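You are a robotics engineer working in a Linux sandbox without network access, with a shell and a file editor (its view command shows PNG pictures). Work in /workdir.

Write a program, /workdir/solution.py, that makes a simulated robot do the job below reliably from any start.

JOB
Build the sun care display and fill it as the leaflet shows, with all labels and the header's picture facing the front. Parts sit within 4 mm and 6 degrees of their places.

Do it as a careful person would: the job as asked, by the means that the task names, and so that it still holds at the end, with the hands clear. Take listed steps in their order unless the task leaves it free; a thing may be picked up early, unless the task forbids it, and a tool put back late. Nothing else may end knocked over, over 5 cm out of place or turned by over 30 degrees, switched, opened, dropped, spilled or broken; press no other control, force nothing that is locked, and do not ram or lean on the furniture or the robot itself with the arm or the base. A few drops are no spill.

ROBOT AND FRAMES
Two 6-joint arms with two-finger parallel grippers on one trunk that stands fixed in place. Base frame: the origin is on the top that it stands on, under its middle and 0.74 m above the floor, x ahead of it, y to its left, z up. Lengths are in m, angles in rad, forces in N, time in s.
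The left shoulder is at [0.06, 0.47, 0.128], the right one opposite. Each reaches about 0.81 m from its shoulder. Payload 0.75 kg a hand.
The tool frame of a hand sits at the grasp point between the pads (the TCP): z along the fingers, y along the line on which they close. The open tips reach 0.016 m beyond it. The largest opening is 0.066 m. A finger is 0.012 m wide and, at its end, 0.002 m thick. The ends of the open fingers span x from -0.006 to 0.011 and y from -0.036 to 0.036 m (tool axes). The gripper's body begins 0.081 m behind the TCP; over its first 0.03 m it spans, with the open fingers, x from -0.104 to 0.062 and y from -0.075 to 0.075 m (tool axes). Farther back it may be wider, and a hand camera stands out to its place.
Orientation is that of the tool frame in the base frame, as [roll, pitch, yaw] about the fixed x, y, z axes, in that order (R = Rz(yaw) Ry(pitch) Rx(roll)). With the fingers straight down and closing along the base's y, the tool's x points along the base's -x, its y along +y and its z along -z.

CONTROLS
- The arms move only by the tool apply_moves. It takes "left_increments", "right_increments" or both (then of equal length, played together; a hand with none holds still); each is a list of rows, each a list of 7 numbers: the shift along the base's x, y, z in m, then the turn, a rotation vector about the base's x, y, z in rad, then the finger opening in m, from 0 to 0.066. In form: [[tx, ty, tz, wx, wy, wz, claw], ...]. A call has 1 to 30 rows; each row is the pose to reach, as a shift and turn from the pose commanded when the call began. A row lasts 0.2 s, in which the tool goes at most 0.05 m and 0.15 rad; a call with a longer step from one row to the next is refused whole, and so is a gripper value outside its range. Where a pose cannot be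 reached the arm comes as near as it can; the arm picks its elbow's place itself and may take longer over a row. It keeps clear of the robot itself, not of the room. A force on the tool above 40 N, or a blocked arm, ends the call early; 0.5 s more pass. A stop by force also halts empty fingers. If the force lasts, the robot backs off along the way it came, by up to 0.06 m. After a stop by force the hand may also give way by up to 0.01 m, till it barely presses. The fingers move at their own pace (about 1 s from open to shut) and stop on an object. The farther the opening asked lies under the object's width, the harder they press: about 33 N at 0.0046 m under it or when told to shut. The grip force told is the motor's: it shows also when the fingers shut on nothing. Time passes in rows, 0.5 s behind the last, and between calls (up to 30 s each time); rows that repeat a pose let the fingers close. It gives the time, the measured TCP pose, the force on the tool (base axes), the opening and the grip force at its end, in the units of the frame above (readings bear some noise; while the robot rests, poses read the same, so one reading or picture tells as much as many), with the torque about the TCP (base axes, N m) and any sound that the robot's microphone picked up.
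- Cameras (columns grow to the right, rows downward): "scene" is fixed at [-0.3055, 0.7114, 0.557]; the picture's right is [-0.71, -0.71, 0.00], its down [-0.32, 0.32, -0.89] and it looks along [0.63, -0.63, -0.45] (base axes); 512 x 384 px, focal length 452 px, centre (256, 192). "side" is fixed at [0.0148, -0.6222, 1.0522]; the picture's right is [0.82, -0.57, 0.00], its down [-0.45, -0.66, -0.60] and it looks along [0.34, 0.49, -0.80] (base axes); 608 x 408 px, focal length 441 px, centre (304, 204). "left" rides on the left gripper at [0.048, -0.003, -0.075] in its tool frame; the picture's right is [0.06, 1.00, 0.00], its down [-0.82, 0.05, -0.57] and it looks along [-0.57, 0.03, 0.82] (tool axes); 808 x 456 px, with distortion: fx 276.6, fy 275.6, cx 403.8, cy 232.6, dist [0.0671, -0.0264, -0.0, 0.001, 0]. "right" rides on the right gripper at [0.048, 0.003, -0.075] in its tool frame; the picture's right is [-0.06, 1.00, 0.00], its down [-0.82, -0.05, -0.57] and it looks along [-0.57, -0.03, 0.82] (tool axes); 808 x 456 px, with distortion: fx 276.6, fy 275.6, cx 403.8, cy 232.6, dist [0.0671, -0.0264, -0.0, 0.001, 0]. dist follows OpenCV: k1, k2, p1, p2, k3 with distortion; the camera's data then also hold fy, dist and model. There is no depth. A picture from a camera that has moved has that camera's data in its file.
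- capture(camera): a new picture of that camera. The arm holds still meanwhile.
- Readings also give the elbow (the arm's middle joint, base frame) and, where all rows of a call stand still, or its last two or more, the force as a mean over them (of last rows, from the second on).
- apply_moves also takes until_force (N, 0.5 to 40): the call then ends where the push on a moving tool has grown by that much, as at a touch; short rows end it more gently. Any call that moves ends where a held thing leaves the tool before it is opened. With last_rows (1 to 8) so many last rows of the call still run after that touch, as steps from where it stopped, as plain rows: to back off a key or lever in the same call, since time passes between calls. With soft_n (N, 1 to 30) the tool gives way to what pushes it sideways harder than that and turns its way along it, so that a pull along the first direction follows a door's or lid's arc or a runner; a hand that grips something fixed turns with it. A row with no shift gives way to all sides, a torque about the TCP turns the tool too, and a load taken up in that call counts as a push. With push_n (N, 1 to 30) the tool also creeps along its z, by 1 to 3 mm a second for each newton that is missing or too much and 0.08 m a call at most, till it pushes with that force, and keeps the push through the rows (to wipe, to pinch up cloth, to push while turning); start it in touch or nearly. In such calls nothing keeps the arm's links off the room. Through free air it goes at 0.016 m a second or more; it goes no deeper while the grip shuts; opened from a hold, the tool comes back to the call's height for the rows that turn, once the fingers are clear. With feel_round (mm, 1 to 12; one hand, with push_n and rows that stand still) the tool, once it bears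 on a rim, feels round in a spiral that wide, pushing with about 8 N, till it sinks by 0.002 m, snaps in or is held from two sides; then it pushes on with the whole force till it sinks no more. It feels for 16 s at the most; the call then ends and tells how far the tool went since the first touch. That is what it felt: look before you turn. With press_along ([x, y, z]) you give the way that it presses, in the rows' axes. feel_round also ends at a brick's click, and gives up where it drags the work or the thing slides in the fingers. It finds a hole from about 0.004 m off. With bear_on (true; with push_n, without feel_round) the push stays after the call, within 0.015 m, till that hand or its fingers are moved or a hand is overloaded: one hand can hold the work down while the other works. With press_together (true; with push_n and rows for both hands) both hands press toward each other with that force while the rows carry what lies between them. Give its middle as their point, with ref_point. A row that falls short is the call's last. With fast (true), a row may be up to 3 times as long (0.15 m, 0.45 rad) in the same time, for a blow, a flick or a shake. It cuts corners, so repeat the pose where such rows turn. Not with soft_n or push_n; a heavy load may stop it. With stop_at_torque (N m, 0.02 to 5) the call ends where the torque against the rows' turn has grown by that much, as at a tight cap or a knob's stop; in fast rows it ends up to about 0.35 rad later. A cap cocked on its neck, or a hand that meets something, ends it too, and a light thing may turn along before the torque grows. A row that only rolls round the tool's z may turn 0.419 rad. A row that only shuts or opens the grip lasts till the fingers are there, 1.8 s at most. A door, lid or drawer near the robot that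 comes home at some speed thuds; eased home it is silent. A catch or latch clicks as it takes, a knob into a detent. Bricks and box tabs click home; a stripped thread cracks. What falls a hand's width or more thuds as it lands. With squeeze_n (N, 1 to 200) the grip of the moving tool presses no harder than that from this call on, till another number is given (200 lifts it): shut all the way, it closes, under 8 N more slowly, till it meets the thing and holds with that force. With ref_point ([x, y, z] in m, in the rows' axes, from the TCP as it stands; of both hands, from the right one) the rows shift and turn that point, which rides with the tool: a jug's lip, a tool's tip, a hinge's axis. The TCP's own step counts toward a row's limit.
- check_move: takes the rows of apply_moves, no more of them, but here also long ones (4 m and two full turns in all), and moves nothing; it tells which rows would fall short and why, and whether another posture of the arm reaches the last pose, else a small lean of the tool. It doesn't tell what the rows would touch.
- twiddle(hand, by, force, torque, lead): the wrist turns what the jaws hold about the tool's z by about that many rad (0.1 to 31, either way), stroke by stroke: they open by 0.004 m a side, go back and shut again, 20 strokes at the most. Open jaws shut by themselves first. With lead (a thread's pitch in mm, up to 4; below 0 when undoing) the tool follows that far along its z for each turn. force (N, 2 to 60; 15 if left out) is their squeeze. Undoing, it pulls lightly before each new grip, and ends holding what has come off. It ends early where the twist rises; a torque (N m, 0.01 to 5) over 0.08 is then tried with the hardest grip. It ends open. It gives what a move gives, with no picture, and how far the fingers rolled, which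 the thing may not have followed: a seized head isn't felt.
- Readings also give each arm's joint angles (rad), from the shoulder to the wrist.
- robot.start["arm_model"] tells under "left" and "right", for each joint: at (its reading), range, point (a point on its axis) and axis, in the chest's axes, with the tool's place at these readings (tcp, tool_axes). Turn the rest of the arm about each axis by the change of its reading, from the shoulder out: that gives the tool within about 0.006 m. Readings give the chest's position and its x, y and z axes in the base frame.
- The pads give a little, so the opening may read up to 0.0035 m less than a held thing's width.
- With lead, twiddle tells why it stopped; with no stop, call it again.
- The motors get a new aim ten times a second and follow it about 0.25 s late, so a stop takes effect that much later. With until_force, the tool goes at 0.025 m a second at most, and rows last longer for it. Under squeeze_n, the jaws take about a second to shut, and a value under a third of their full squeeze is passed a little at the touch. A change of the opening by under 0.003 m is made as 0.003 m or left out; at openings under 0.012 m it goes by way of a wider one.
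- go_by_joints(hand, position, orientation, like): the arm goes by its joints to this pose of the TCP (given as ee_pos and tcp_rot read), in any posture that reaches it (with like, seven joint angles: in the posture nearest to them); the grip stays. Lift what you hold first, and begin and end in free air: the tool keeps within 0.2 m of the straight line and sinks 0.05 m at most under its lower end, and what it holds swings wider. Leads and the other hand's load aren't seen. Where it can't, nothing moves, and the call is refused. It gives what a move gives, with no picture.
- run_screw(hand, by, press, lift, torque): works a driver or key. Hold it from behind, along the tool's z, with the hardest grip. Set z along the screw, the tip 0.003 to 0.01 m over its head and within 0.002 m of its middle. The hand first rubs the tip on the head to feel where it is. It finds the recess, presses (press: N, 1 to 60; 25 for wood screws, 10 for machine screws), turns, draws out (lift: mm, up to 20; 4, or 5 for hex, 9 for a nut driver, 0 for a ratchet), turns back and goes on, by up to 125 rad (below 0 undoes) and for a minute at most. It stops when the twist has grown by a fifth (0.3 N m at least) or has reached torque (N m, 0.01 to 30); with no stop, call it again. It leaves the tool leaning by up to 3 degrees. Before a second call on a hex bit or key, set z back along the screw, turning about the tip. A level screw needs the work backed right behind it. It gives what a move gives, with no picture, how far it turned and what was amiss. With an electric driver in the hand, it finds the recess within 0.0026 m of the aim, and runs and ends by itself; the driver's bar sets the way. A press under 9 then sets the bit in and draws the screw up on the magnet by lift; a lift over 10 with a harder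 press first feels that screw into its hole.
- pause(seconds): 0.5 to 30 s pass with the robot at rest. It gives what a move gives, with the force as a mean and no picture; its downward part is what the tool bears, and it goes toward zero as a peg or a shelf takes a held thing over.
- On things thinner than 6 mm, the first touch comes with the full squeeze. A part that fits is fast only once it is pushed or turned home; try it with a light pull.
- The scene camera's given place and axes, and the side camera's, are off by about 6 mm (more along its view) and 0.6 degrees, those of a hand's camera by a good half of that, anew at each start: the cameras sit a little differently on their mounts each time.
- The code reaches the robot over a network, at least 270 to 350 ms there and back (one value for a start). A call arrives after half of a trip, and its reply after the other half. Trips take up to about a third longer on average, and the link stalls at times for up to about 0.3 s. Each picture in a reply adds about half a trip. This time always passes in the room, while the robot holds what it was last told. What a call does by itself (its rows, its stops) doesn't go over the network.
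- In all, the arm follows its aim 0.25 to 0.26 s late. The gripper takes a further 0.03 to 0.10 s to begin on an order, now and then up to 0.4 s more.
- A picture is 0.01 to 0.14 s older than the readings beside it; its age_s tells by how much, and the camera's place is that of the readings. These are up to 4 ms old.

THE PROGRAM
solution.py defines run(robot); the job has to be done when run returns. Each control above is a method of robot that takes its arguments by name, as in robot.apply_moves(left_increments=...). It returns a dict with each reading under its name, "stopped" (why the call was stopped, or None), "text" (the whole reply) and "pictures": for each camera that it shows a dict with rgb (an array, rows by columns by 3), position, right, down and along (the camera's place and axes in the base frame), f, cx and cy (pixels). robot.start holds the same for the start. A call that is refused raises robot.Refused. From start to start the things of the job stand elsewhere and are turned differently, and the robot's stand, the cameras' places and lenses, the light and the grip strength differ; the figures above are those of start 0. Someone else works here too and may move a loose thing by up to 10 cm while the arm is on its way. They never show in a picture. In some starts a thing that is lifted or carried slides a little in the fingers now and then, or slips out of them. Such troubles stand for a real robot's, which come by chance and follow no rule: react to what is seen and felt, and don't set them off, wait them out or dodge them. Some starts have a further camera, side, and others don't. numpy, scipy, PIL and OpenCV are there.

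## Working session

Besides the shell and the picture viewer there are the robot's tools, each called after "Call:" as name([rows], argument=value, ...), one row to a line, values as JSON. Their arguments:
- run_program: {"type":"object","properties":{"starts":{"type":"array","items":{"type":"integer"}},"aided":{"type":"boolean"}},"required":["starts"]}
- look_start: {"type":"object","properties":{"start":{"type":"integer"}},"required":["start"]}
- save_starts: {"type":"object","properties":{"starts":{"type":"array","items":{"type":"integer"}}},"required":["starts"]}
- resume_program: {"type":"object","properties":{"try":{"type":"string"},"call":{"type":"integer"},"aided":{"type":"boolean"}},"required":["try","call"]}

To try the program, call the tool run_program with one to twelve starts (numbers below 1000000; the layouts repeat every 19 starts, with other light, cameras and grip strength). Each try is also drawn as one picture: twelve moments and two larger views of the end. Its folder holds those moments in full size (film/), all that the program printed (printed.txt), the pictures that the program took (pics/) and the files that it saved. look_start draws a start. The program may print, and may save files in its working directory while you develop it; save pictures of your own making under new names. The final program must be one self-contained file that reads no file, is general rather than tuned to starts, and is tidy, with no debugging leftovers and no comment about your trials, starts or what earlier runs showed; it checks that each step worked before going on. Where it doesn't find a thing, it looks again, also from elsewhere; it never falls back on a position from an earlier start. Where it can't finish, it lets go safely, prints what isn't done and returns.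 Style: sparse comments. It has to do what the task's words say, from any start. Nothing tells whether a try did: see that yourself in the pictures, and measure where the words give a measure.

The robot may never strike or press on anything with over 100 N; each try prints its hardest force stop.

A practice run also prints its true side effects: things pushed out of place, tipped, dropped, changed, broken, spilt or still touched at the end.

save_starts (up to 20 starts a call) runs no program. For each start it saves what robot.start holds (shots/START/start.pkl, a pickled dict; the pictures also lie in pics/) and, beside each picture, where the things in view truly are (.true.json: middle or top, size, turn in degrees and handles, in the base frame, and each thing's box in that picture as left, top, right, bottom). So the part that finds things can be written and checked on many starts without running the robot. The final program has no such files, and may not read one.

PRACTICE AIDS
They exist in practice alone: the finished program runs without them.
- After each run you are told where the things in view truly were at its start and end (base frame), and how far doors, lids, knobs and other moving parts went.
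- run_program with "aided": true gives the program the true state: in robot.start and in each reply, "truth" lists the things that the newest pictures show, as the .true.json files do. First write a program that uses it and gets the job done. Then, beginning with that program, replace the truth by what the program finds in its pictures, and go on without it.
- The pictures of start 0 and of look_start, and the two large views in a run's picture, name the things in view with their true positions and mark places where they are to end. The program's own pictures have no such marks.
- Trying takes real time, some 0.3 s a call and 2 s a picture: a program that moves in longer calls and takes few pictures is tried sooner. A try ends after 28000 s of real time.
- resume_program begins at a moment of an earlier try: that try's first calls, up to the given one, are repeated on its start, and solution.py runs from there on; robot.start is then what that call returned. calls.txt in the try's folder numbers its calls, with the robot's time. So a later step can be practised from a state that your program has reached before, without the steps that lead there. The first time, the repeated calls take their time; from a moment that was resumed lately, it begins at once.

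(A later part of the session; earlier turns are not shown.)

```bash
cd /workdir && cat src/a_base.py src/b_shape.py src/c_see.py
```

```text
"""Builds the sun care display and fills it, steering both arms by their hand cameras."""
from contextlib import suppress

import cv2
import numpy as np
from scipy.spatial import ConvexHull
from scipy.spatial.transform import Rotation

UP = np.array([0.0, 0.0, 1.0])
DEG = np.pi / 180
MM = 0.001
UNITS = np.repeat([MM, DEG], 3)


class Trouble(Exception):
    """A step did not work out."""


# ---------------------------------------------------------------- poses

def rx(a):
    c, s = np.cos(a), np.sin(a)
    return np.array([[1, 0, 0], [0, c, -s], [0, s, c]])


def ry(a):
    c, s = np.cos(a), np.sin(a)
    return np.array([[c, 0, s], [0, 1, 0], [-s, 0, c]])


def rz(a):
    c, s = np.cos(a), np.sin(a)
    return np.array([[c, -s, 0], [s, c, 0], [0, 0, 1]])


def turn(vector):
    return cv2.Rodrigues(np.array(vector, float))[0]


def turn_of(R):
    return Rotation.from_matrix(R[:3, :3]).as_rotvec()


def pose(p=(0, 0, 0), R=None):
    T = np.eye(4)
    T[:3, 3] = p
    if R is not None:
        T[:3, :3] = R
    return T


def inv(T):
    return pose(-T[:3, 3] @ T[:3, :3], T[:3, :3].T)


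def apply(T, points):
    return np.asarray(points) @ T[:3, :3].T + T[:3, 3]


def apply_all(poses, points):
    return points @ poses[:, :3, :3].transpose(0, 2, 1) + poses[:, None, :3, 3]


def nudge(x):
    """The pose of a small shift x[:3] and turn x[3:]."""
    return pose(x[:3], turn(x[3:]))


def offset(A, B):
    """The x for which A @ nudge(x) is B."""
    D = inv(A) @ B
    return np.r_[D[:3, 3], turn_of(D)]


def shifted(T, by):
    return pose(T[:3, 3] + by, T[:3, :3])


def between(A, B, share):
    return A @ nudge(offset(A, B) * share)


def adjoint(T):
    """Carries a nudge of the frame T over to the frame in which T is given."""
    R, p = T[:3, :3], T[:3, 3]
    return np.block([[R, np.cross(p, R.T).T], [np.zeros((3, 3)), R]])


def spread(shift, angle):
    """A covariance of nudges from deviations in mm and degrees."""
    return np.diag(np.r_[np.broadcast_to(shift, 3) * MM, np.broadcast_to(angle, 3) * DEG] ** 2)


def unit(v):
    return v / np.maximum(np.linalg.norm(v, axis=-1, keepdims=True), 1e-12)


def wrap(a):
    return (a + np.pi) % (2 * np.pi) - np.pi


def yaw_of(T):
    return np.arctan2(T[1, 0] - T[0, 1], T[0, 0] + T[1, 1])


def lean_of(T):
    return np.arccos(np.clip(T[2, 2], -1, 1))


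def upright(T, z=None):
    return pose([T[0, 3], T[1, 3], T[2, 3] if z is None else z], rz(yaw_of(T)))


def pointing(heading, lean=0.0, flip=False):
    """Tool axes with the fingers leaning from straight down toward a heading."""
    return rz(heading) @ ry(np.pi - lean) @ rz(np.pi * flip)


# ---------------------------------------------------------------- shapes

class Solid:
    """A convex body."""

    def __init__(self, corners):
        self.corners = np.array(corners, float)
        self.planes = np.unique(np.round(ConvexHull(self.corners).equations, 6), axis=0)
        self.middle = (self.corners.min(0) + self.corners.max(0)) / 2
        self.radius = np.linalg.norm(self.corners - self.middle, axis=1).max()

    def distance(self, points):
        return (points @ self.planes[:, :3].T + self.planes[:, 3]).max(-1)

    def hides(self, eye, points, grow=0.0):
        at_eye = self.planes[:, :3] @ eye + self.planes[:, 3] - grow
        slope = (points - eye) @ self.planes[:, :3].T
        slope[np.abs(slope) < 1e-12] = 1e-12
        t = -at_eye / slope
        enter = np.where(slope < 0, t, 0).max(1)
        leave = np.where(slope > 0, t, 1).min(1)
        return np.maximum(enter, 0) < np.minimum(leave, 1)


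def lattice(xs, ys, zs):
    return np.array([[x, y, z] for x in xs for y in ys for z in zs], float)


def thinned(points, cell):
    return points[np.unique(np.round(points / cell), axis=0, return_index=True)[1]]


def rectangle(x0, x1, y0, y1, z):
    return np.array([[x0, y0, z], [x1, y0, z], [x1, y1, z], [x0, y1, z]], float)


def mirrored(half):
    return half + [(-x, z) for x, z in half[::-1]]


def ellipse(a, b, z, x=0.0, y=0.0, n=40):
    t = np.arange(n) * 2 * np.pi / n
    return np.c_[x + a * np.cos(t), y + b * np.sin(t), np.full(n, z)]


class Shape:
    """Points on a thing's edges with the two faces that meet there, and the bodies that fill it.

    Lengths are given in mm. The origin is under the middle, and -y is the front.
    """

    def __init__(self, step=3.0):
        self.step, self.rows, self.solids, self.round = step, [], [], False

    def edge(self, a, b, face, other, marked, dark=(0, 0, 0)):
        n = max(1, round(np.linalg.norm(b - a) / self.step))
        for share in (np.arange(n) + 0.5) / n:
            self.rows.append(np.r_[(a + (b - a) * share) * MM, unit(b - a), face, other, dark, marked])

    def skin(self, rings, marked=None):
        """The surface through rings that run counterclockwise about the way from the first to the last."""
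        rings = np.array(rings, float)
        ahead = np.roll(rings, -1, axis=1)
        faces = unit(np.cross(ahead[1:] - rings[:-1], rings[1:] - ahead[:-1]))
        way = np.broadcast_to(unit(rings[-1].mean(0) - rings[0].mean(0)), faces[:1].shape)
        stack = np.concatenate([-way, faces, way])
        for i, j in np.ndindex(rings.shape[:2]):
            sharp = stack[i, j] @ stack[i + 1, j] < 0.85
            self.edge(rings[i, j], ahead[i, j], stack[i, j], stack[i + 1, j], sharp if marked is None else i in marked)
            if i + 1 < len(rings):
                self.edge(rings[i, j], rings[i + 1, j], faces[i, j], faces[i, j - 1], faces[i, j] @ faces[i, j - 1] < 0.85)
        return self

    def fill(self, *rings):
        self.solids.append(Solid(np.vstack([r[::1 + len(r) // 21] for r in rings]) * MM))
        return self

    def box(self, x, y, z0, z1):
        rings = [rectangle(-x / 2, x / 2, -y / 2, y / 2, z) for z in (z0, z1)]
        return self.skin(rings).fill(*rings)

    def lathe(self, sections, marked=()):
        """A body of convex sections, each a list of (half width, half depth, height)."""
        self.skin([ellipse(*ring) for i, section in enumerate(sections) for ring in section[i > 0:]], marked)
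        for section in sections:
            self.fill(*(ellipse(*ring) for ring in section))
        return self

    def plate(self, outline, y0, y1):
        """A flat piece whose outline (x, z) runs counterclockwise as seen from the front."""
        return self.skin([[(x, y, z) for x, z in outline] for y in (y1, y0)])

    def hole(self, ring):
        for a, b in zip(ring, np.roll(ring, -1, axis=0)):
            self.edge(a, b, UP, UP, True, np.cross(UP, unit(b - a)))
        return self

    def done(self):
        rows = np.array(self.rows)
        self.points, self.along, self.face, self.other, self.dark = np.split(rows[:, :15], 5, axis=1)
        self.marked = rows[:, 15] > 0
        self.corners = np.vstack([s.corners for s in self.solids] or [self.points])
        self.low, self.high = self.corners.min(0), self.corners.max(0)
        self.middle = (self.low + self.high) / 2
        return self

    def distance(self, points):
        return np.min([solid.distance(points) for solid in self.solids], axis=0)

    def outline(self, eye):
        """Which points lie on an edge that shows toward an eye, and which of them on the silhouette."""
        sight = unit(eye - self.points)
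        a, b = (self.face * sight).sum(1), (self.other * sight).sum(1)
        rim = (a > 0) != (b > 0)
        return rim | (self.marked & (np.minimum(a, b) > 0.1)), rim


# ---------------------------------------------------------------- pictures

MOUNT = {hand: pose([0.048, -0.003 * side, -0.075], rz((90 - 3.4 * side) * DEG) @ rx(-35.1 * DEG))
         for hand, side in (("left", 1), ("right", -1))}

# hue, its tolerance, least and most saturation
COLOURS = {"yellow": (44, 7, 0.5, 1), "orange": (20, 10, 0.48, 1), "blue": (215, 11, 0.38, 1), "green": (121, 28, 0.22, 1),
           "teal": (192, 11, 0.4, 1), "sky": (196, 14, 0.2, 1), "lilac": (266, 22, 0.15, 1), "pink": (337, 16, 0.28, 0.68),
           "cream": (43, 11, 0.15, 0.48), "wood": (30, 8, 0.3, 0.68), "gold": (35, 15, 0.62, 1),
           "magenta": (335, 16, 0.7, 1), "pale": (0, 180, 0, 0.27)}


class View:
    """A hand camera's picture. Poses given to its methods are in the camera's frame."""

    def __init__(self, picture, lens=np.zeros(3)):
        self.rgb = np.ascontiguousarray(picture["rgb"][..., :3])
        self.light = cv2.GaussianBlur(np.uint16((np.arange(256) / 255) ** 2.1 * 255 * 256)[self.rgb], (0, 0), 0.6)
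        self.focal = np.array([picture["f"], picture.get("fy", picture["f"])]) * (1 + lens[0])
        self.centre = np.array([picture["cx"], picture["cy"]]) + lens[1:3]
        self.bend = np.array(picture.get("dist", np.zeros(5)), float)
        self.size = np.array(self.rgb.shape[1::-1])
        self.free = np.ones(self.rgb.shape[:2], np.uint8)
        self.ridges, self.paints, self.bare = None, None, self.free

    def smooth(self):
        return cv2.GaussianBlur(self.rgb.astype(np.float32), (0, 0), 0.6)

    def balanced(self):
        """The picture with the table taken as white."""
        image = self.smooth()
        pixels = image[::4, ::4][self.free[::4, ::4] > 0]
        pale = pixels[pixels.min(1) > 0.7 * pixels.max(1)]
        return image / np.float32(np.median(pale[pale.sum(1) >= np.median(pale.sum(1))], axis=0) + 0.1 if len(pale) else 200)

    def paint_map(self):
        """For each pixel two bits per colour, clear and faint."""
        if self.paints is None:
            h, s, v = cv2.split(cv2.cvtColor(self.balanced(), cv2.COLOR_RGB2HSV))
            self.paints = np.zeros(h.shape, np.uint32)
            for k, (hue, width, least, most) in enumerate(COLOURS.values()):
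                off = 180 - np.abs(np.abs(h - hue) - 180)
                clear = (off <= width) & (s >= least) & (s <= most) & (v > 0.2)
                faint = (off <= width + 4) & (s >= 0.45 * least) & (s <= most + 0.1) & (v > 0.1)
                self.paints |= (clear + 2 * faint.astype(np.uint32)) << 2 * k
        return self.paints

    def cover(self, clouds):
        """Leaves the outlines of these points out of the search for colours."""
        self.bare = self.free.copy() if clouds else self.free
        for points in clouds:
            if points[:, 2].min() > 0.02:
                hull = cv2.convexHull(np.clip(self.project(points), -5000, 5000).astype(np.int32))
                cv2.fillConvexPoly(self.bare, hull, 0)
                cv2.polylines(self.bare, [hull], True, 0, 9)

    def coloured(self, colour, points, faintly=False):
        """Which points show at all, and which of them in a colour."""
        pixels = self.project(points) + 0.5
        x, y = (np.clip(pixels[..., k], 0, self.size[k] - 1) for k in (0, 1))
        shown = (x == pixels[..., 0]) & (y == pixels[..., 1]) & (points[..., 2] > 0.03)
        spot = y.astype(int), x.astype(int)
        shown &= self.bare[spot] > 0
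        return shown, shown & (self.paint_map()[spot] >> 2 * list(COLOURS).index(colour) + faintly & 1 > 0)

    def project(self, points):
        n = points[..., :2] / np.maximum(points[..., 2:], 1e-3)
        x, y = n[..., 0], n[..., 1]
        r = np.minimum(x * x + y * y, 3.2)
        k1, k2, p1, p2 = self.bend[:4]
        g = 1 + k1 * r + k2 * r * r
        bent = np.stack([x * g + 2 * p1 * x * y + p2 * (r + 2 * x * x), y * g + p1 * (r + 2 * y * y) + 2 * p2 * x * y], -1)
        return bent * self.focal + self.centre

    def sample(self, pixels, image):
        grid = pixels.reshape(-1, pixels.shape[-2], 2).astype(np.float32)
        out = cv2.remap(image, grid, None, cv2.INTER_LINEAR, borderMode=cv2.BORDER_REPLICATE)
        return out.reshape(pixels.shape[:-1] + out.shape[2:])

    def sees(self, points, blockers=(), grow=0.0):
        """Which points lie in the picture, hidden neither by the fingers nor by blockers (pose, solids)."""
        pixels = self.project(points)
        ok = (points[:, 2] > 0.02) & (pixels > 3).all(1) & (pixels < self.size - 4).all(1)
        spot = pixels[ok].astype(int)
        ok[ok] = self.free[spot[:, 1], spot[:, 0]] > 0
        for X, solids in blockers:
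            back = inv(X)
            for solid in solids:
                middle = apply(X, solid.middle)
                near = np.flatnonzero(ok)
                near = near[np.linalg.norm(np.cross(unit(points[near]), middle), axis=1) < solid.radius + abs(grow)]
                if len(near):
                    ok[near] = ~solid.hides(back[:3, 3], apply(back, points[near]), grow)
        return ok

    def trace(self, shape, X, blockers=()):
        """The shape's visible edge points: index, pixel, normal, sign of the change in brightness along it."""
        index = np.flatnonzero(shape.outline(inv(X)[:3, 3])[0])
        points = apply(X, shape.points[index])
        ok = self.sees(points, [(X, shape.solids)], -0.5 * MM)
        ok[ok] = self.sees(points[ok], blockers, 0.8 * MM)
        index, points = index[ok], points[ok]
        pixels = self.project(points)
        run = self.project(points + 1e-4 * shape.along[index] @ X[:3, :3].T) - pixels
        ok = np.linalg.norm(run, axis=1) > 0.25e-4 * self.focal[0] / points[:, 2]
        normals = unit(run[:, ::-1] * [-1, 1])
        inward = self.project(points + 1e-4 * shape.dark[index] @ X[:3, :3].T) - pixels
        sign = -np.sign(np.round((inward * normals).sum(1), 9))
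        return index[ok], pixels[ok], normals[ok], sign[ok]

    def edges(self, pixels, normals, sign, reach):
        """For each point, how far along its normal the likeliest edge lies, and how strong that is."""
        steps = np.arange(-np.ceil(reach) - 1.5, np.ceil(reach) + 1.6, 0.5)
        grid = pixels[:, None] + steps[:, None] * normals[:, None]
        side = normals[:, None, ::-1] * [-1, 1]
        colours = sum(self.sample(grid + k * side, self.light) / 256 for k in (-1, 0, 1)) / 3
        change = colours[:, 2:] - colours[:, :-2]
        strength = np.linalg.norm(change, axis=2) * 40 / (colours.mean((1, 2))[:, None] + 12) ** 0.9
        strength[change.sum(2) * sign[:, None] < 0] = 0
        a, b, c = strength[:, :-2], strength[:, 1:-1], strength[:, 2:]
        where = steps[2:-2]
        score = np.where((b >= a) & (b > c), np.minimum(b, 25) * np.exp(-(where / reach) ** 2), 0)
        score *= self.sample(grid[:, 2:-2], self.free)
        pick = np.arange(len(pixels)), score.argmax(1)
        a, b, c = a[pick], b[pick], c[pick]
        return where[pick[1]] + 0.25 * np.clip((a - c) / np.minimum(a - 2 * b + c, -1e-6), -1, 1), b * (score[pick] > 0)

    def slopes(self, points, X, normals):
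        """How each point moves along its normal with a nudge of X."""
        c = apply(X, points)
        n = normals * self.focal / c[:, 2:]
        pull = np.c_[n, -(n * c[:, :2]).sum(1) / c[:, 2]] @ X[:3, :3]
        return np.c_[pull, np.cross(points, pull)]

    def refine(self, shape, X, expected, doubt, blockers=(), reaches=(5, 4, 3, 2, 1.5, 1.5)):
        """Pulls the shape onto the picture's edges, starting at X."""
        prior = np.linalg.inv(doubt)
        for reach in reaches:
            index, pixels, normals, sign = self.trace(shape, X, blockers)
            if len(index) < 12:
                return None
            gap, strength = self.edges(pixels, normals, sign, reach)
            J, away = self.slopes(shape.points[index], X, normals), offset(X, expected)
            J[:, 5] *= not shape.round
            trust = np.clip((strength - 2.5) / 8, 0, 1) * min(1.0, 40 / len(index)) / 0.5 ** 2
            x = np.zeros(6)
            for _ in range(4):
                w = trust / (1 + ((gap - J @ x) / (0.35 * reach)) ** 2) ** 2
                x = np.linalg.solve(J.T @ (J * w[:, None]) + prior, J.T @ (w * gap) + prior @ away)
            X = X @ nudge(x)
        left = gap - J @ x
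        J = np.c_[J, ((pixels - self.centre) * normals).sum(1), normals]
        hit = (strength > 3.5) & (np.abs(left) < 0.9)
        return Fit(X, J.T @ (J * w[:, None]), J.T @ (w * left), hit, (x - away) @ prior @ (x - away))

    def ridge_maps(self):
        """Edge strength by direction, at half size and widened a little."""
        if self.ridges is None:
            image = self.smooth()
            gx, gy = (cv2.Sobel(image, cv2.CV_32F, *d, scale=1 / 8) for d in ((1, 0), (0, 1)))
            gain = 100 / (image.mean(2) + 60) * self.free
            xx, xy, yy = (cv2.blur((a * b).sum(2), (3, 3)) for a, b in ((gx, gx), (gx, gy), (gy, gy)))
            maps = []
            for a in np.arange(8) * np.pi / 8:
                across = np.maximum(np.cos(a) ** 2 * xx + np.sin(2 * a) * xy + np.sin(a) ** 2 * yy, 0)
                ridge = np.clip((np.sqrt(across) - 1.5 * np.sqrt(np.maximum(xx + yy - across, 0))) * gain / 8, 0, 1)
                maps.append(cv2.GaussianBlur(cv2.dilate(ridge, np.ones((3, 3))), (0, 0), 1.5)[::2, ::2])
            self.ridges = np.pad(np.uint8(np.array(maps) * 255), ((0, 0), (1, 1), (1, 1)))
        return self.ridges

    def ridge(self, pixels, runs):
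        """How much of an edge there is at pixels, running in given directions."""
        maps = self.ridge_maps()
        facing = np.round(np.arctan2(runs[..., 0], -runs[..., 1]) * 8 / np.pi).astype(int) % 8
        spot = np.clip(np.round(pixels / 2).astype(int) + 1, 0, np.array(maps.shape[:0:-1]) - 1)
        return maps[facing, spot[..., 1], spot[..., 0]] / 255

    def find(self, shape, expected, doubt, blockers=()):
        """The best fit of the shape within the doubt about its expected pose."""
        index, pixels, normals, _ = self.trace(shape, expected, blockers)
        if len(index) < 12:
            return None
        index, pixels, normals = (v[::1 + len(index) // 160] for v in (index, pixels, normals))
        points = shape.points[index]
        J = self.slopes(points, expected, normals)
        root = np.linalg.cholesky(doubt)
        sizes, ways = np.linalg.eigh((J @ root).T @ (J @ root) / len(J))
        starts = [expected]
        if sizes.sum() > 1.5 ** 2:
            flow = np.stack([self.slopes(points, expected, np.eye(2)[k] + 0 * normals) @ root for k in (0, 1)], 1)
            rng = np.random.default_rng(0)
            tries = rng.normal(size=(int(np.clip(40 * np.prod(np.sqrt(np.maximum(sizes / 4, 1))), 300, 20000)), 6))
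            for shrink in (0.3, 0.12, 0):
                score = self.ridge(pixels + np.einsum("nij,kj->kni", flow, tries), normals[:, ::-1] * [-1, 1]).mean(1)
                score -= 0.004 * (tries ** 2).sum(1)
                tries = tries[np.argsort(-score)]
                best = []
                for t in tries[:400]:
                    if len(best) < 12 and all(((t - b) @ ways) ** 2 @ sizes > 3 ** 2 for b in best):
                        best.append(t)
                tries = np.vstack([best, np.repeat(best, 120, 0) + rng.normal(size=(120 * len(best), 6)) * shrink])
            starts += [expected @ nudge(root @ t) for t in best[:4]]
        fits = [self.refine(shape, X, expected, doubt, blockers) for X in starts]
        return max((f for f in fits if f), key=lambda f: f.merit, default=None)


class Fit:
    """A shape's pose in a camera's frame, with what the picture tells about that pose and the lens."""

    def __init__(self, X, info, pull, hit, surprise):
        self.X, self.info, self.pull, self.surprise = X, info, pull, surprise
        self.count, self.share = int(hit.sum()), float(hit.mean())
        self.merit = self.count / (len(hit) + 20) - 0.002 * surprise


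def finger_edges(gap):
    shape = Shape(1.5)
    for s in (-1, 1):
        near, outer, far, root, knee = (np.array([x, s * (gap / 2 / MM + y), z]) for x, y, z in (
            (8.6, 0, 15.8), (8.6, 2.1, 15.8), (-0.9, 0, 15.8), (-19.6, 5.2, -34.7), (17, 19, -24.7)))
        shape.edge(near, far, UP, -UP, True, (0, s, 0))
        shape.edge(far, root, UP, -UP, True, (0, s, 0))
        shape.edge(outer, knee, UP, -UP, True, (-1, 0, 0))
    shape.done().outline = lambda eye: (shape.marked, shape.marked)
    return shape


def mask_fingers(view, mount, gap):
    for s in (-1, 1):
        for piece in ([(8.6, 0, 15.8), (8.6, 2.1, 15.8), (-0.9, 0, 15.8), (-32, 8.6, -68), (20, 25, -40), (0, 40, -62)],
                      [(21.5, 12, -36), (21.5, 40, -36), (21.5, 70, -36), (0, 70, -66), (-20, 12, -66)]):
            corners = (np.array(piece) + [0, gap / 2 / MM, 0]) * [1, s, 1] * MM
            hull = cv2.convexHull(np.round(view.project(apply(inv(mount), corners))).astype(np.int32))
            cv2.fillConvexPoly(view.free, hull, 0)
            cv2.polylines(view.free, [hull], True, 0, 7)
```

```bash
cd /workdir && cat src/d_parts.py src/e_belief.py
```

```text
# ---------------------------------------------------------------- parts

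X_AXIS, Y_AXIS = np.eye(3)[:2]
PAD = np.array([0.003, 0.0, 0.007])
LYING = [rx(90 * DEG)]
GRIP = np.dtype([("pose", float, (4, 4)), ("width", float), ("cost", float)])


def grips(spot, across, width, leans, cost=0.0, rise=0.0):
    """Tool poses in a thing's frame, with the pads on a spot (mm) and leaning from upright about their line.

    A rise moves the spot toward the side that the hand comes from, for a thin thing that lies flat.
    """
    found = []
    for lean in leans:
        for flip in (1, -1):
            z, y = turn(across * lean * DEG) @ -UP, across * flip
            T = pose((spot - rise * unit(z * [1, 1, 0])) * MM, np.c_[np.cross(y, z), y, z]) @ pose(-PAD)
            found.append((T, width * MM, cost + min((lean / 60) ** 2, 2) + 0.3 * (lean * flip > 0)))
    return found


def fan(most, step):
    return np.arange(-most, most + 1, step)


def round_grips(z, width, leans, cost=0.0):
    return [g for a in range(0, 180, 15) for g in grips((0, 0, z), rz(a * DEG) @ X_AXIS, width, leans, cost)]


SLANTS = np.outer((-1, 1), (40, 55, 70, 90, 112, 135)).ravel()


class Kind:
    """What is known of a kind of thing; lengths are given in mm.

    paint: points by colour. turns: in how many turns it looks right, 0 for any. lying: how it may lie after a fall.
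    patch: points on a mark, plain points, and the ranges of their ratio in saturation on the front and the back.
    ink: how dark the lines of a round label are along their length. foot: how high it stands at first.
    tilt, lead: how far it is tipped (degrees) and held back to find its hole. snug: it seldom goes straight in.
    """

    def __init__(self, name, shape, paint=None, grips=(), turns=1, lying=(), patch=None, ink=None, squeeze=16, foot=0,
                 tilt=(5, 5), lead=(1.5, 1.5), snug=False):
        self.name, self.shape, self.turns = name, shape.done(), turns
        self.grips, self.patch, self.squeeze = np.array(list(grips), GRIP), patch, squeeze
        self.tilt, self.lead, self.snug = np.array(tilt, float), np.array(lead, float), snug
        self.ink = ink and np.array([list(line) for line in ink], float)
        self.round = shape.round = turns == 0 or ink is not None
        self.paint = {colour: points * MM for colour, points in (paint or {}).items()}
        self.colour = next(iter(self.paint), None)
        self.rests = np.array([pose(UP * foot * MM + shape.middle * UP)] + [pose(R=R) for R in lying]) @ pose(-shape.middle)
        self.sole = shape.corners[shape.corners[:, 2] < shape.low[2] + 0.0004]
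        self.hull = thinned(np.vstack([shape.corners, shape.points]), 0.016)
        front = np.flatnonzero(shape.points[:, 1] < shape.low[1] + 1e-4)[::3]
        self.rim = [(shape.points + step * shape.along)[front] * [1, 0, 1] for step in (0, MM)]
        size = shape.high - shape.low
        margin = 0.025 * (size > 0.15 * size.max())
        cloud = np.random.default_rng(1).uniform(shape.low - margin, shape.high + margin, (3000, 3))
        self.halo = cloud[(np.abs(shape.distance(cloud) - 0.016) < 0.007) & (cloud[:, 2] > 0)][:40]


def look_alike(a, b):
    if {a.colour, b.colour} & {None, "pale"}:
        return a.colour == b.colour
    return abs(COLOURS[a.colour][0] - COLOURS[b.colour][0]) < COLOURS[a.colour][1] + COLOURS[b.colour][1]


def plinth_kind():
    shape = Shape(4).box(300, 170, 2, 26)
    shape.step = 2.5
    for x, r in ((0, 18), (62, 18), (-62, 18), (122, 13), (-122, 13)):
        shape.hole(ellipse(r, r, 26, x, -44))
    for x in (-118, 118):
        shape.hole(rectangle(x - 3.5, x + 3.5, 7.5, 48.5, 26))
    shape.hole(rectangle(-111, 111, 67.5, 72.5, 26))
    return Kind("plinth", shape, {"teal": lattice(np.linspace(-140, 140, 7), (-76, -15, 20, 58, 79), [26])})


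def support_kind():
    shape = Shape(2).plate(mirrored([(20, 0), (20, 14), (28, 14), (28, 54), (14, 54), (14, 69), (12, 71)]), -2.9, 2.9)
    for half, z0, z1 in ((20, 0, 14), (28, 14, 54), (14, 54, 70)):
        shape.fill(*(rectangle(-half, half, -2.9, 2.9, z) for z in (z0, z1)))
    held = grips((0, 0, 42), X_AXIS, 56, fan(60, 6), 0.3) + grips((0, 0, 46), Y_AXIS, 6, fan(30, 10))
    held += grips((0, 0, 40), X_AXIS, 56, SLANTS, 3, rise=7.2)
    paint = {"pale": np.vstack([lattice((-14, 0, 14), [0], (6, 22, 34, 46)), lattice((-7, 7), [0], [63])])}
    return Kind("support", shape, paint, held, 2, LYING, squeeze=25, tilt=(6, 7), lead=(2.5, 2), snug=True)


def shelf_kind():
    shape = Shape(4).box(269.6, 55.6, 0, 14)
    shape.step = 2.5
    for s in (-1, 1):
        shape.hole(ellipse(18, 18, 14, s * 72)).hole(rectangle(s * 118 - 4, s * 118 + 4, -15, 15, 14))
    shape.hole(rectangle(-31, 31, -13, 13, 14))
    held = [g for x in (0, -30, 30, -60, 60) for g in grips((x, 0, 11), Y_AXIS, 56, fan(42, 7), abs(x) / 40)]
    held += [g for x in (-42.5, 42.5) for g in grips((x, 0, 15), X_AXIS, 23, fan(28, 7), 3)]
    paint = {"cream": lattice((-129, -102, -43, 43, 102, 129), (-21, 0, 21), [14])}
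    return Kind("shelf", shape, paint, held, 2, squeeze=28, tilt=(0, 0), lead=(3, 1))


def header_kind():
    shape = Shape(4).plate(mirrored([(109.8, 0), (109.8, 205), (13, 205), (13, 191)]), -2, 2)
    for x0, x1, z0, z1 in ((-110, 110, 0, 191), (-110, -13, 191, 205), (13, 110, 191, 205)):
        shape.fill(*(rectangle(x0, x1, -2, 2, z) for z in (z0, z1)))
    held = grips((0, 0, 178), Y_AXIS, 4, fan(56, 7))
    held += [g for x in (-28, 28, -60, 60) for g in grips((x, 0, 190), Y_AXIS, 4, fan(70, 7), abs(x) / 20)]
    paint = {"sky": lattice(np.linspace(-98, 98, 6), [-2], (45, 62, 80, 155, 196))}
    return Kind("header", shape, paint, held, squeeze=33, foot=6, tilt=(2.2, 3), lead=(1.5, 2), snug=True)


def topper_kind():
    arc = [(29.8 * np.cos(a), 23 + 29.8 * np.sin(a)) for a in np.linspace(0, np.pi, 25)]
    outline, shape = [(29.8, 0)] + arc + [(-29.8, 0)], Shape(2)
    for y0, y1 in ((-6, -2.65), (2.65, 6)):
        shape.plate(outline, y0, y1)
    shape.fill(*(np.array([(x, y, z) for x, z in outline]) for y in (-6, 6)))
    paint = {"gold": np.vstack([lattice((-20, 0, 20), [0], (18, 34)), [[0, 0, 46]]])}
    held = grips((0, 0, 39), Y_AXIS, 12, fan(63, 7)) + grips((0, 0, 21), X_AXIS, 60, SLANTS, 3, rise=4.5)
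    return Kind("topper", shape, paint, held, 2, LYING, squeeze=25, tilt=(8, 6), lead=(0, -2), snug=True)


def tube_kind(colour):
    rings = [(16, 16, 0), (16, 16, 18), (16.2, 16.1, 19), (16.6, 15.7, 32), (17.9, 14.6, 46), (19.6, 12.1, 62),
             (21.8, 8.4, 80), (23.8, 4.2, 95), (25.1, 1, 105.7), (25.1, 1, 112.2)]
    shape = Shape().lathe([rings[:5], rings[4:7], rings[6:]], (2, 8))
    paint = {colour: np.vstack([lattice((-9, 9), [0], (28, 60)), lattice((-15, 0, 15), [0], (74, 86, 98))])}
    held = grips((0, 0, 98), X_AXIS, 48, fan(60, 10), 0.3) + grips((0, 0, 106), Y_AXIS, 8, fan(50, 10))
    held += [g for a in fan(40, 10) for g in grips((0, 0, 36), rz(a * DEG) @ X_AXIS, 33, SLANTS, 5)]
    patch = lattice(fan(10, 5), [0], range(43, 68, 4)), lattice(fan(12, 6), [0], (75, 77, 89, 91)), (0, 0.5), (0.72, 1.3)
    for points in patch[:2]:
        a, b = (np.interp(points[:, 2], np.array(rings)[:, 2], np.array(rings)[:, k]) for k in (0, 1))
        points[:, 1] = -b * np.sqrt(1 - (points[:, 0] / a) ** 2)
    return Kind(colour + " tube", shape, paint, held, lying=[rx(97 * DEG)], patch=patch)


def bottle_kind(name, paint, ink):
    body, cap = [(15.4, 0), (16.9, 2), (16.9, 62.3), (12, 70.3)], [(12, 70.3), (11.9, 87.3), (10.9, 88.3)]
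    shape = Shape().lathe([[(r, r, z) for r, z in section] for section in (body, cap)], [3])
    held = round_grips(80, 24, fan(72, 12)) + round_grips(52, 34, SLANTS, 2.5)
    return Kind(name, shape, paint, held, lying=LYING, ink=ink)


def carton_kind():
    held = grips((0, 0, 68), Y_AXIS, 24, fan(60, 10)) + grips((0, 0, 68), X_AXIS, 60, fan(60, 10), 1.5)
    held += grips((0, 0, 46), X_AXIS, 60, SLANTS, 3) + grips((0, 0, 46), Y_AXIS, 24, SLANTS, 3)
    paint = {"lilac": lattice((-22, 0, 22), (-5, 5), (8, 30, 52, 74))}
    patch = lattice(fan(12, 6), [-12], (12, 15, 18)), lattice(fan(24, 12), [-12], (30, 41, 52)), (1.28, 4), (0, 0.6)
    return Kind("carton", Shape().box(59.7, 23.8, 0, 82.2), paint, held, lying=LYING + [ry(90 * DEG)], patch=patch, squeeze=14)


def balm_kind():
    shape = Shape().lathe([[(r, r, z) for r, z in ((11.2, 0), (11.7, 1), (11.7, 40), (11.9, 42), (11.9, 69.3), (10.9, 70.3))]])
    paint = {"pink": lattice((-4, 4), (-4, 4), (6, 34, 52, 64))}
    patch = *(lattice((-4, 0, 4), [-11.4], z) for z in (range(22, 28), (10, 13, 33, 36, 57, 60))), (0, 0.8), (0, 0)
    held = round_grips(59, 24, fan(72, 12)) + round_grips(42, 24, SLANTS, 2.5)
    return Kind("lip balm", shape, paint, held, turns=0, lying=LYING, patch=patch)


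def leaflet_kind():
    def sheet(xs, heights, y=0.0):
        return lattice(xs, [y], heights) @ rx(-30 * DEG).T + 7 * UP

    rings = [sheet((-210, 210), (0, 297), y)[[0, 2, 3, 1]] for y in (2, 0)]
    shape = Shape(6).skin(rings).fill(rings[1], rectangle(-210, 210, 0, 190, 0))
    teal = [sheet(np.linspace(48, 156, 5), (16, 39)), sheet((-185, -165, -145, -50, 50), [206]), sheet((-120, -85), [19])]
    pale = [sheet((-180, -30, 20, 185), (25, 65)), sheet((-105, 0, 105), (140, 230))]
    return Kind("leaflet", shape, {"teal": np.vstack(teal), "pale": np.vstack(pale)})


ALOE = ("0000023333431147621234333331113433443100000", "0000256545664246522565333564246755554210000",
        "0000000001343223431134433432149841111110000", "0000000014775347973478655553248831111000000")
AFTER_SUN = ("0012333221014677544664100133223320013332210", "0245555665323553003663113676445542137730000",
             "0001111111111000000000011100111122110011111", "0001246666666434775213798435996434897310000")
PLINTH, SUPPORT, SHELF, HEADER, TOPPER = plinth_kind(), support_kind(), shelf_kind(), header_kind(), topper_kind()
CARTON, BALM, LEAFLET = carton_kind(), balm_kind(), leaflet_kind()
TUBES = [tube_kind(colour) for colour in ("yellow", "orange", "blue")]
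GREEN = bottle_kind("green bottle", {"green": lattice((-7, 7), (-7, 7), (10, 26, 42, 58))}, ALOE)
WHITE = bottle_kind("white bottle", {"teal": lattice((-5, 5), (-5, 5), (76, 85)),
                                     "pale": lattice((-7, 7), [0], (10, 24))}, AFTER_SUN)
HOLDER = Kind("part holder", Shape(4).box(244, 80, 0, 22),
              {"wood": lattice(np.linspace(-112, 112, 7), (-33, 33), [20]), "gold": TOPPER.paint["gold"] / MM + [65, 0, 14]})
STAND = Kind("board holder", Shape(4).box(244, 90, 0, 22), turns=2)
BALL = Kind("ball", Shape(8).box(176, 110, 0, 110), {"magenta": lattice((-45, 0, 45), (-20, 20), (40, 75))}, turns=2)


# ---------------------------------------------------------------- what is where

class Belief:
    """A Kalman filter over a tree of frames."""

    def __init__(self):
        self.frames, self.P = [], np.zeros((0, 0))

    def relate(self, base, frame):
        """A frame's pose as seen from another, and how it hangs on the state."""
        T = frame.T
        if base is None:
            return T, adjoint(inv(T)) @ frame.slopes()
        return inv(base.T) @ T, adjoint(inv(T)) @ (frame.slopes() - base.slopes())

    def doubt(self, base, frame):
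        H = self.relate(base, frame)[1]
        return H @ self.P @ H.T

    def update(self, H, info, pull, floor=0.0):
        gain = self.P @ H.T @ np.linalg.inv(np.eye(len(H)) + info @ (H @ self.P @ H.T + floor))
        x = gain @ pull
        self.P -= gain @ info @ H @ self.P
        self.P = (self.P + self.P.T) / 2
        for frame in self.frames:
            frame.correct(x[frame.slot])

    def see(self, arm, frame, fit):
        seen, H = self.relate(arm.camera, frame)
        H = np.vstack([H, np.eye(len(self.P))[arm.lens.slot][:3]])
        self.update(H, fit.info, fit.pull - fit.info[:, :6] @ offset(fit.X, seen), np.pad(spread(0.1, 0.06), (0, 3)))

    def assume(self, base, frame, X, doubt):
        """Takes in that a frame has the pose X as seen from another."""
        seen, H = self.relate(base, frame)
        info = np.linalg.inv(doubt)
        self.update(H, info, info @ offset(seen, X))


class Frame:
    """A pose relative to a parent frame, or to the robot's base if there is none."""

    def __init__(self, belief, parent=None, local=np.eye(4), doubt=spread(0.01, 0.01)):
        self.belief, self.slot = belief, slice(len(belief.P), len(belief.P) + 6)
        belief.frames.append(self)
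        belief.P = np.pad(belief.P, (0, 6))
        self.put(parent, local, doubt)

    @property
    def T(self):
        return self.local if self.parent is None else self.parent.T @ self.local

    def own_slopes(self):
        return adjoint(self.T)

    def slopes(self):
        J, frame = np.zeros((6, len(self.belief.P))), self
        while frame is not None:
            J[:, frame.slot], frame = frame.own_slopes(), frame.parent
        return J

    def correct(self, x):
        self.local = self.local @ nudge(x)

    def put(self, parent, local, doubt):
        """Starts afresh, forgetting what was known of the pose."""
        self.parent, self.local = parent, local
        P = self.belief.P
        P[self.slot], P[:, self.slot] = 0, 0
        P[self.slot, self.slot] = doubt

    def loosen(self, doubt):
        self.belief.P[self.slot, self.slot] += doubt

    def hang_on(self, parent):
        self.local, H = self.belief.relate(parent, self)
        F = np.eye(len(self.belief.P))
        F[self.slot] = H
        self.belief.P, self.parent = F @ self.belief.P @ F.T, parent


class Errors(Frame):
    """Six small unknown numbers."""

    def __init__(self, belief, deviations, parent=None):
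        self.x, self.prior = np.zeros(6), np.diag(np.square(deviations))
        super().__init__(belief, parent, None, self.prior)

    def correct(self, x):
        self.x = self.x + x

    def fade(self, keep):
        self.x = self.x * keep
        self.belief.P[self.slot] *= keep
        self.belief.P[:, self.slot] *= keep
        self.loosen((1 - keep ** 2) * self.prior)


class JointErrors(Errors):
    """How far an arm's joints are from their readings. Its pose is the tool's."""

    def __init__(self, belief, arm, parent, degrees):
        self.arm = arm
        super().__init__(belief, np.array(degrees) * DEG, parent)

    @property
    def T(self):
        return self.arm.tool

    def own_slopes(self):
        T = frames(self.arm.q + np.vstack([np.zeros(6), np.eye(6) * 1e-5]), self.arm.shoulder)[0]
        D = T[1:] @ inv(T[0]) / 1e-5
        return np.array([D[:, 0, 3], D[:, 1, 3], D[:, 2, 3], D[:, 2, 1], D[:, 0, 2], D[:, 1, 0]])
```

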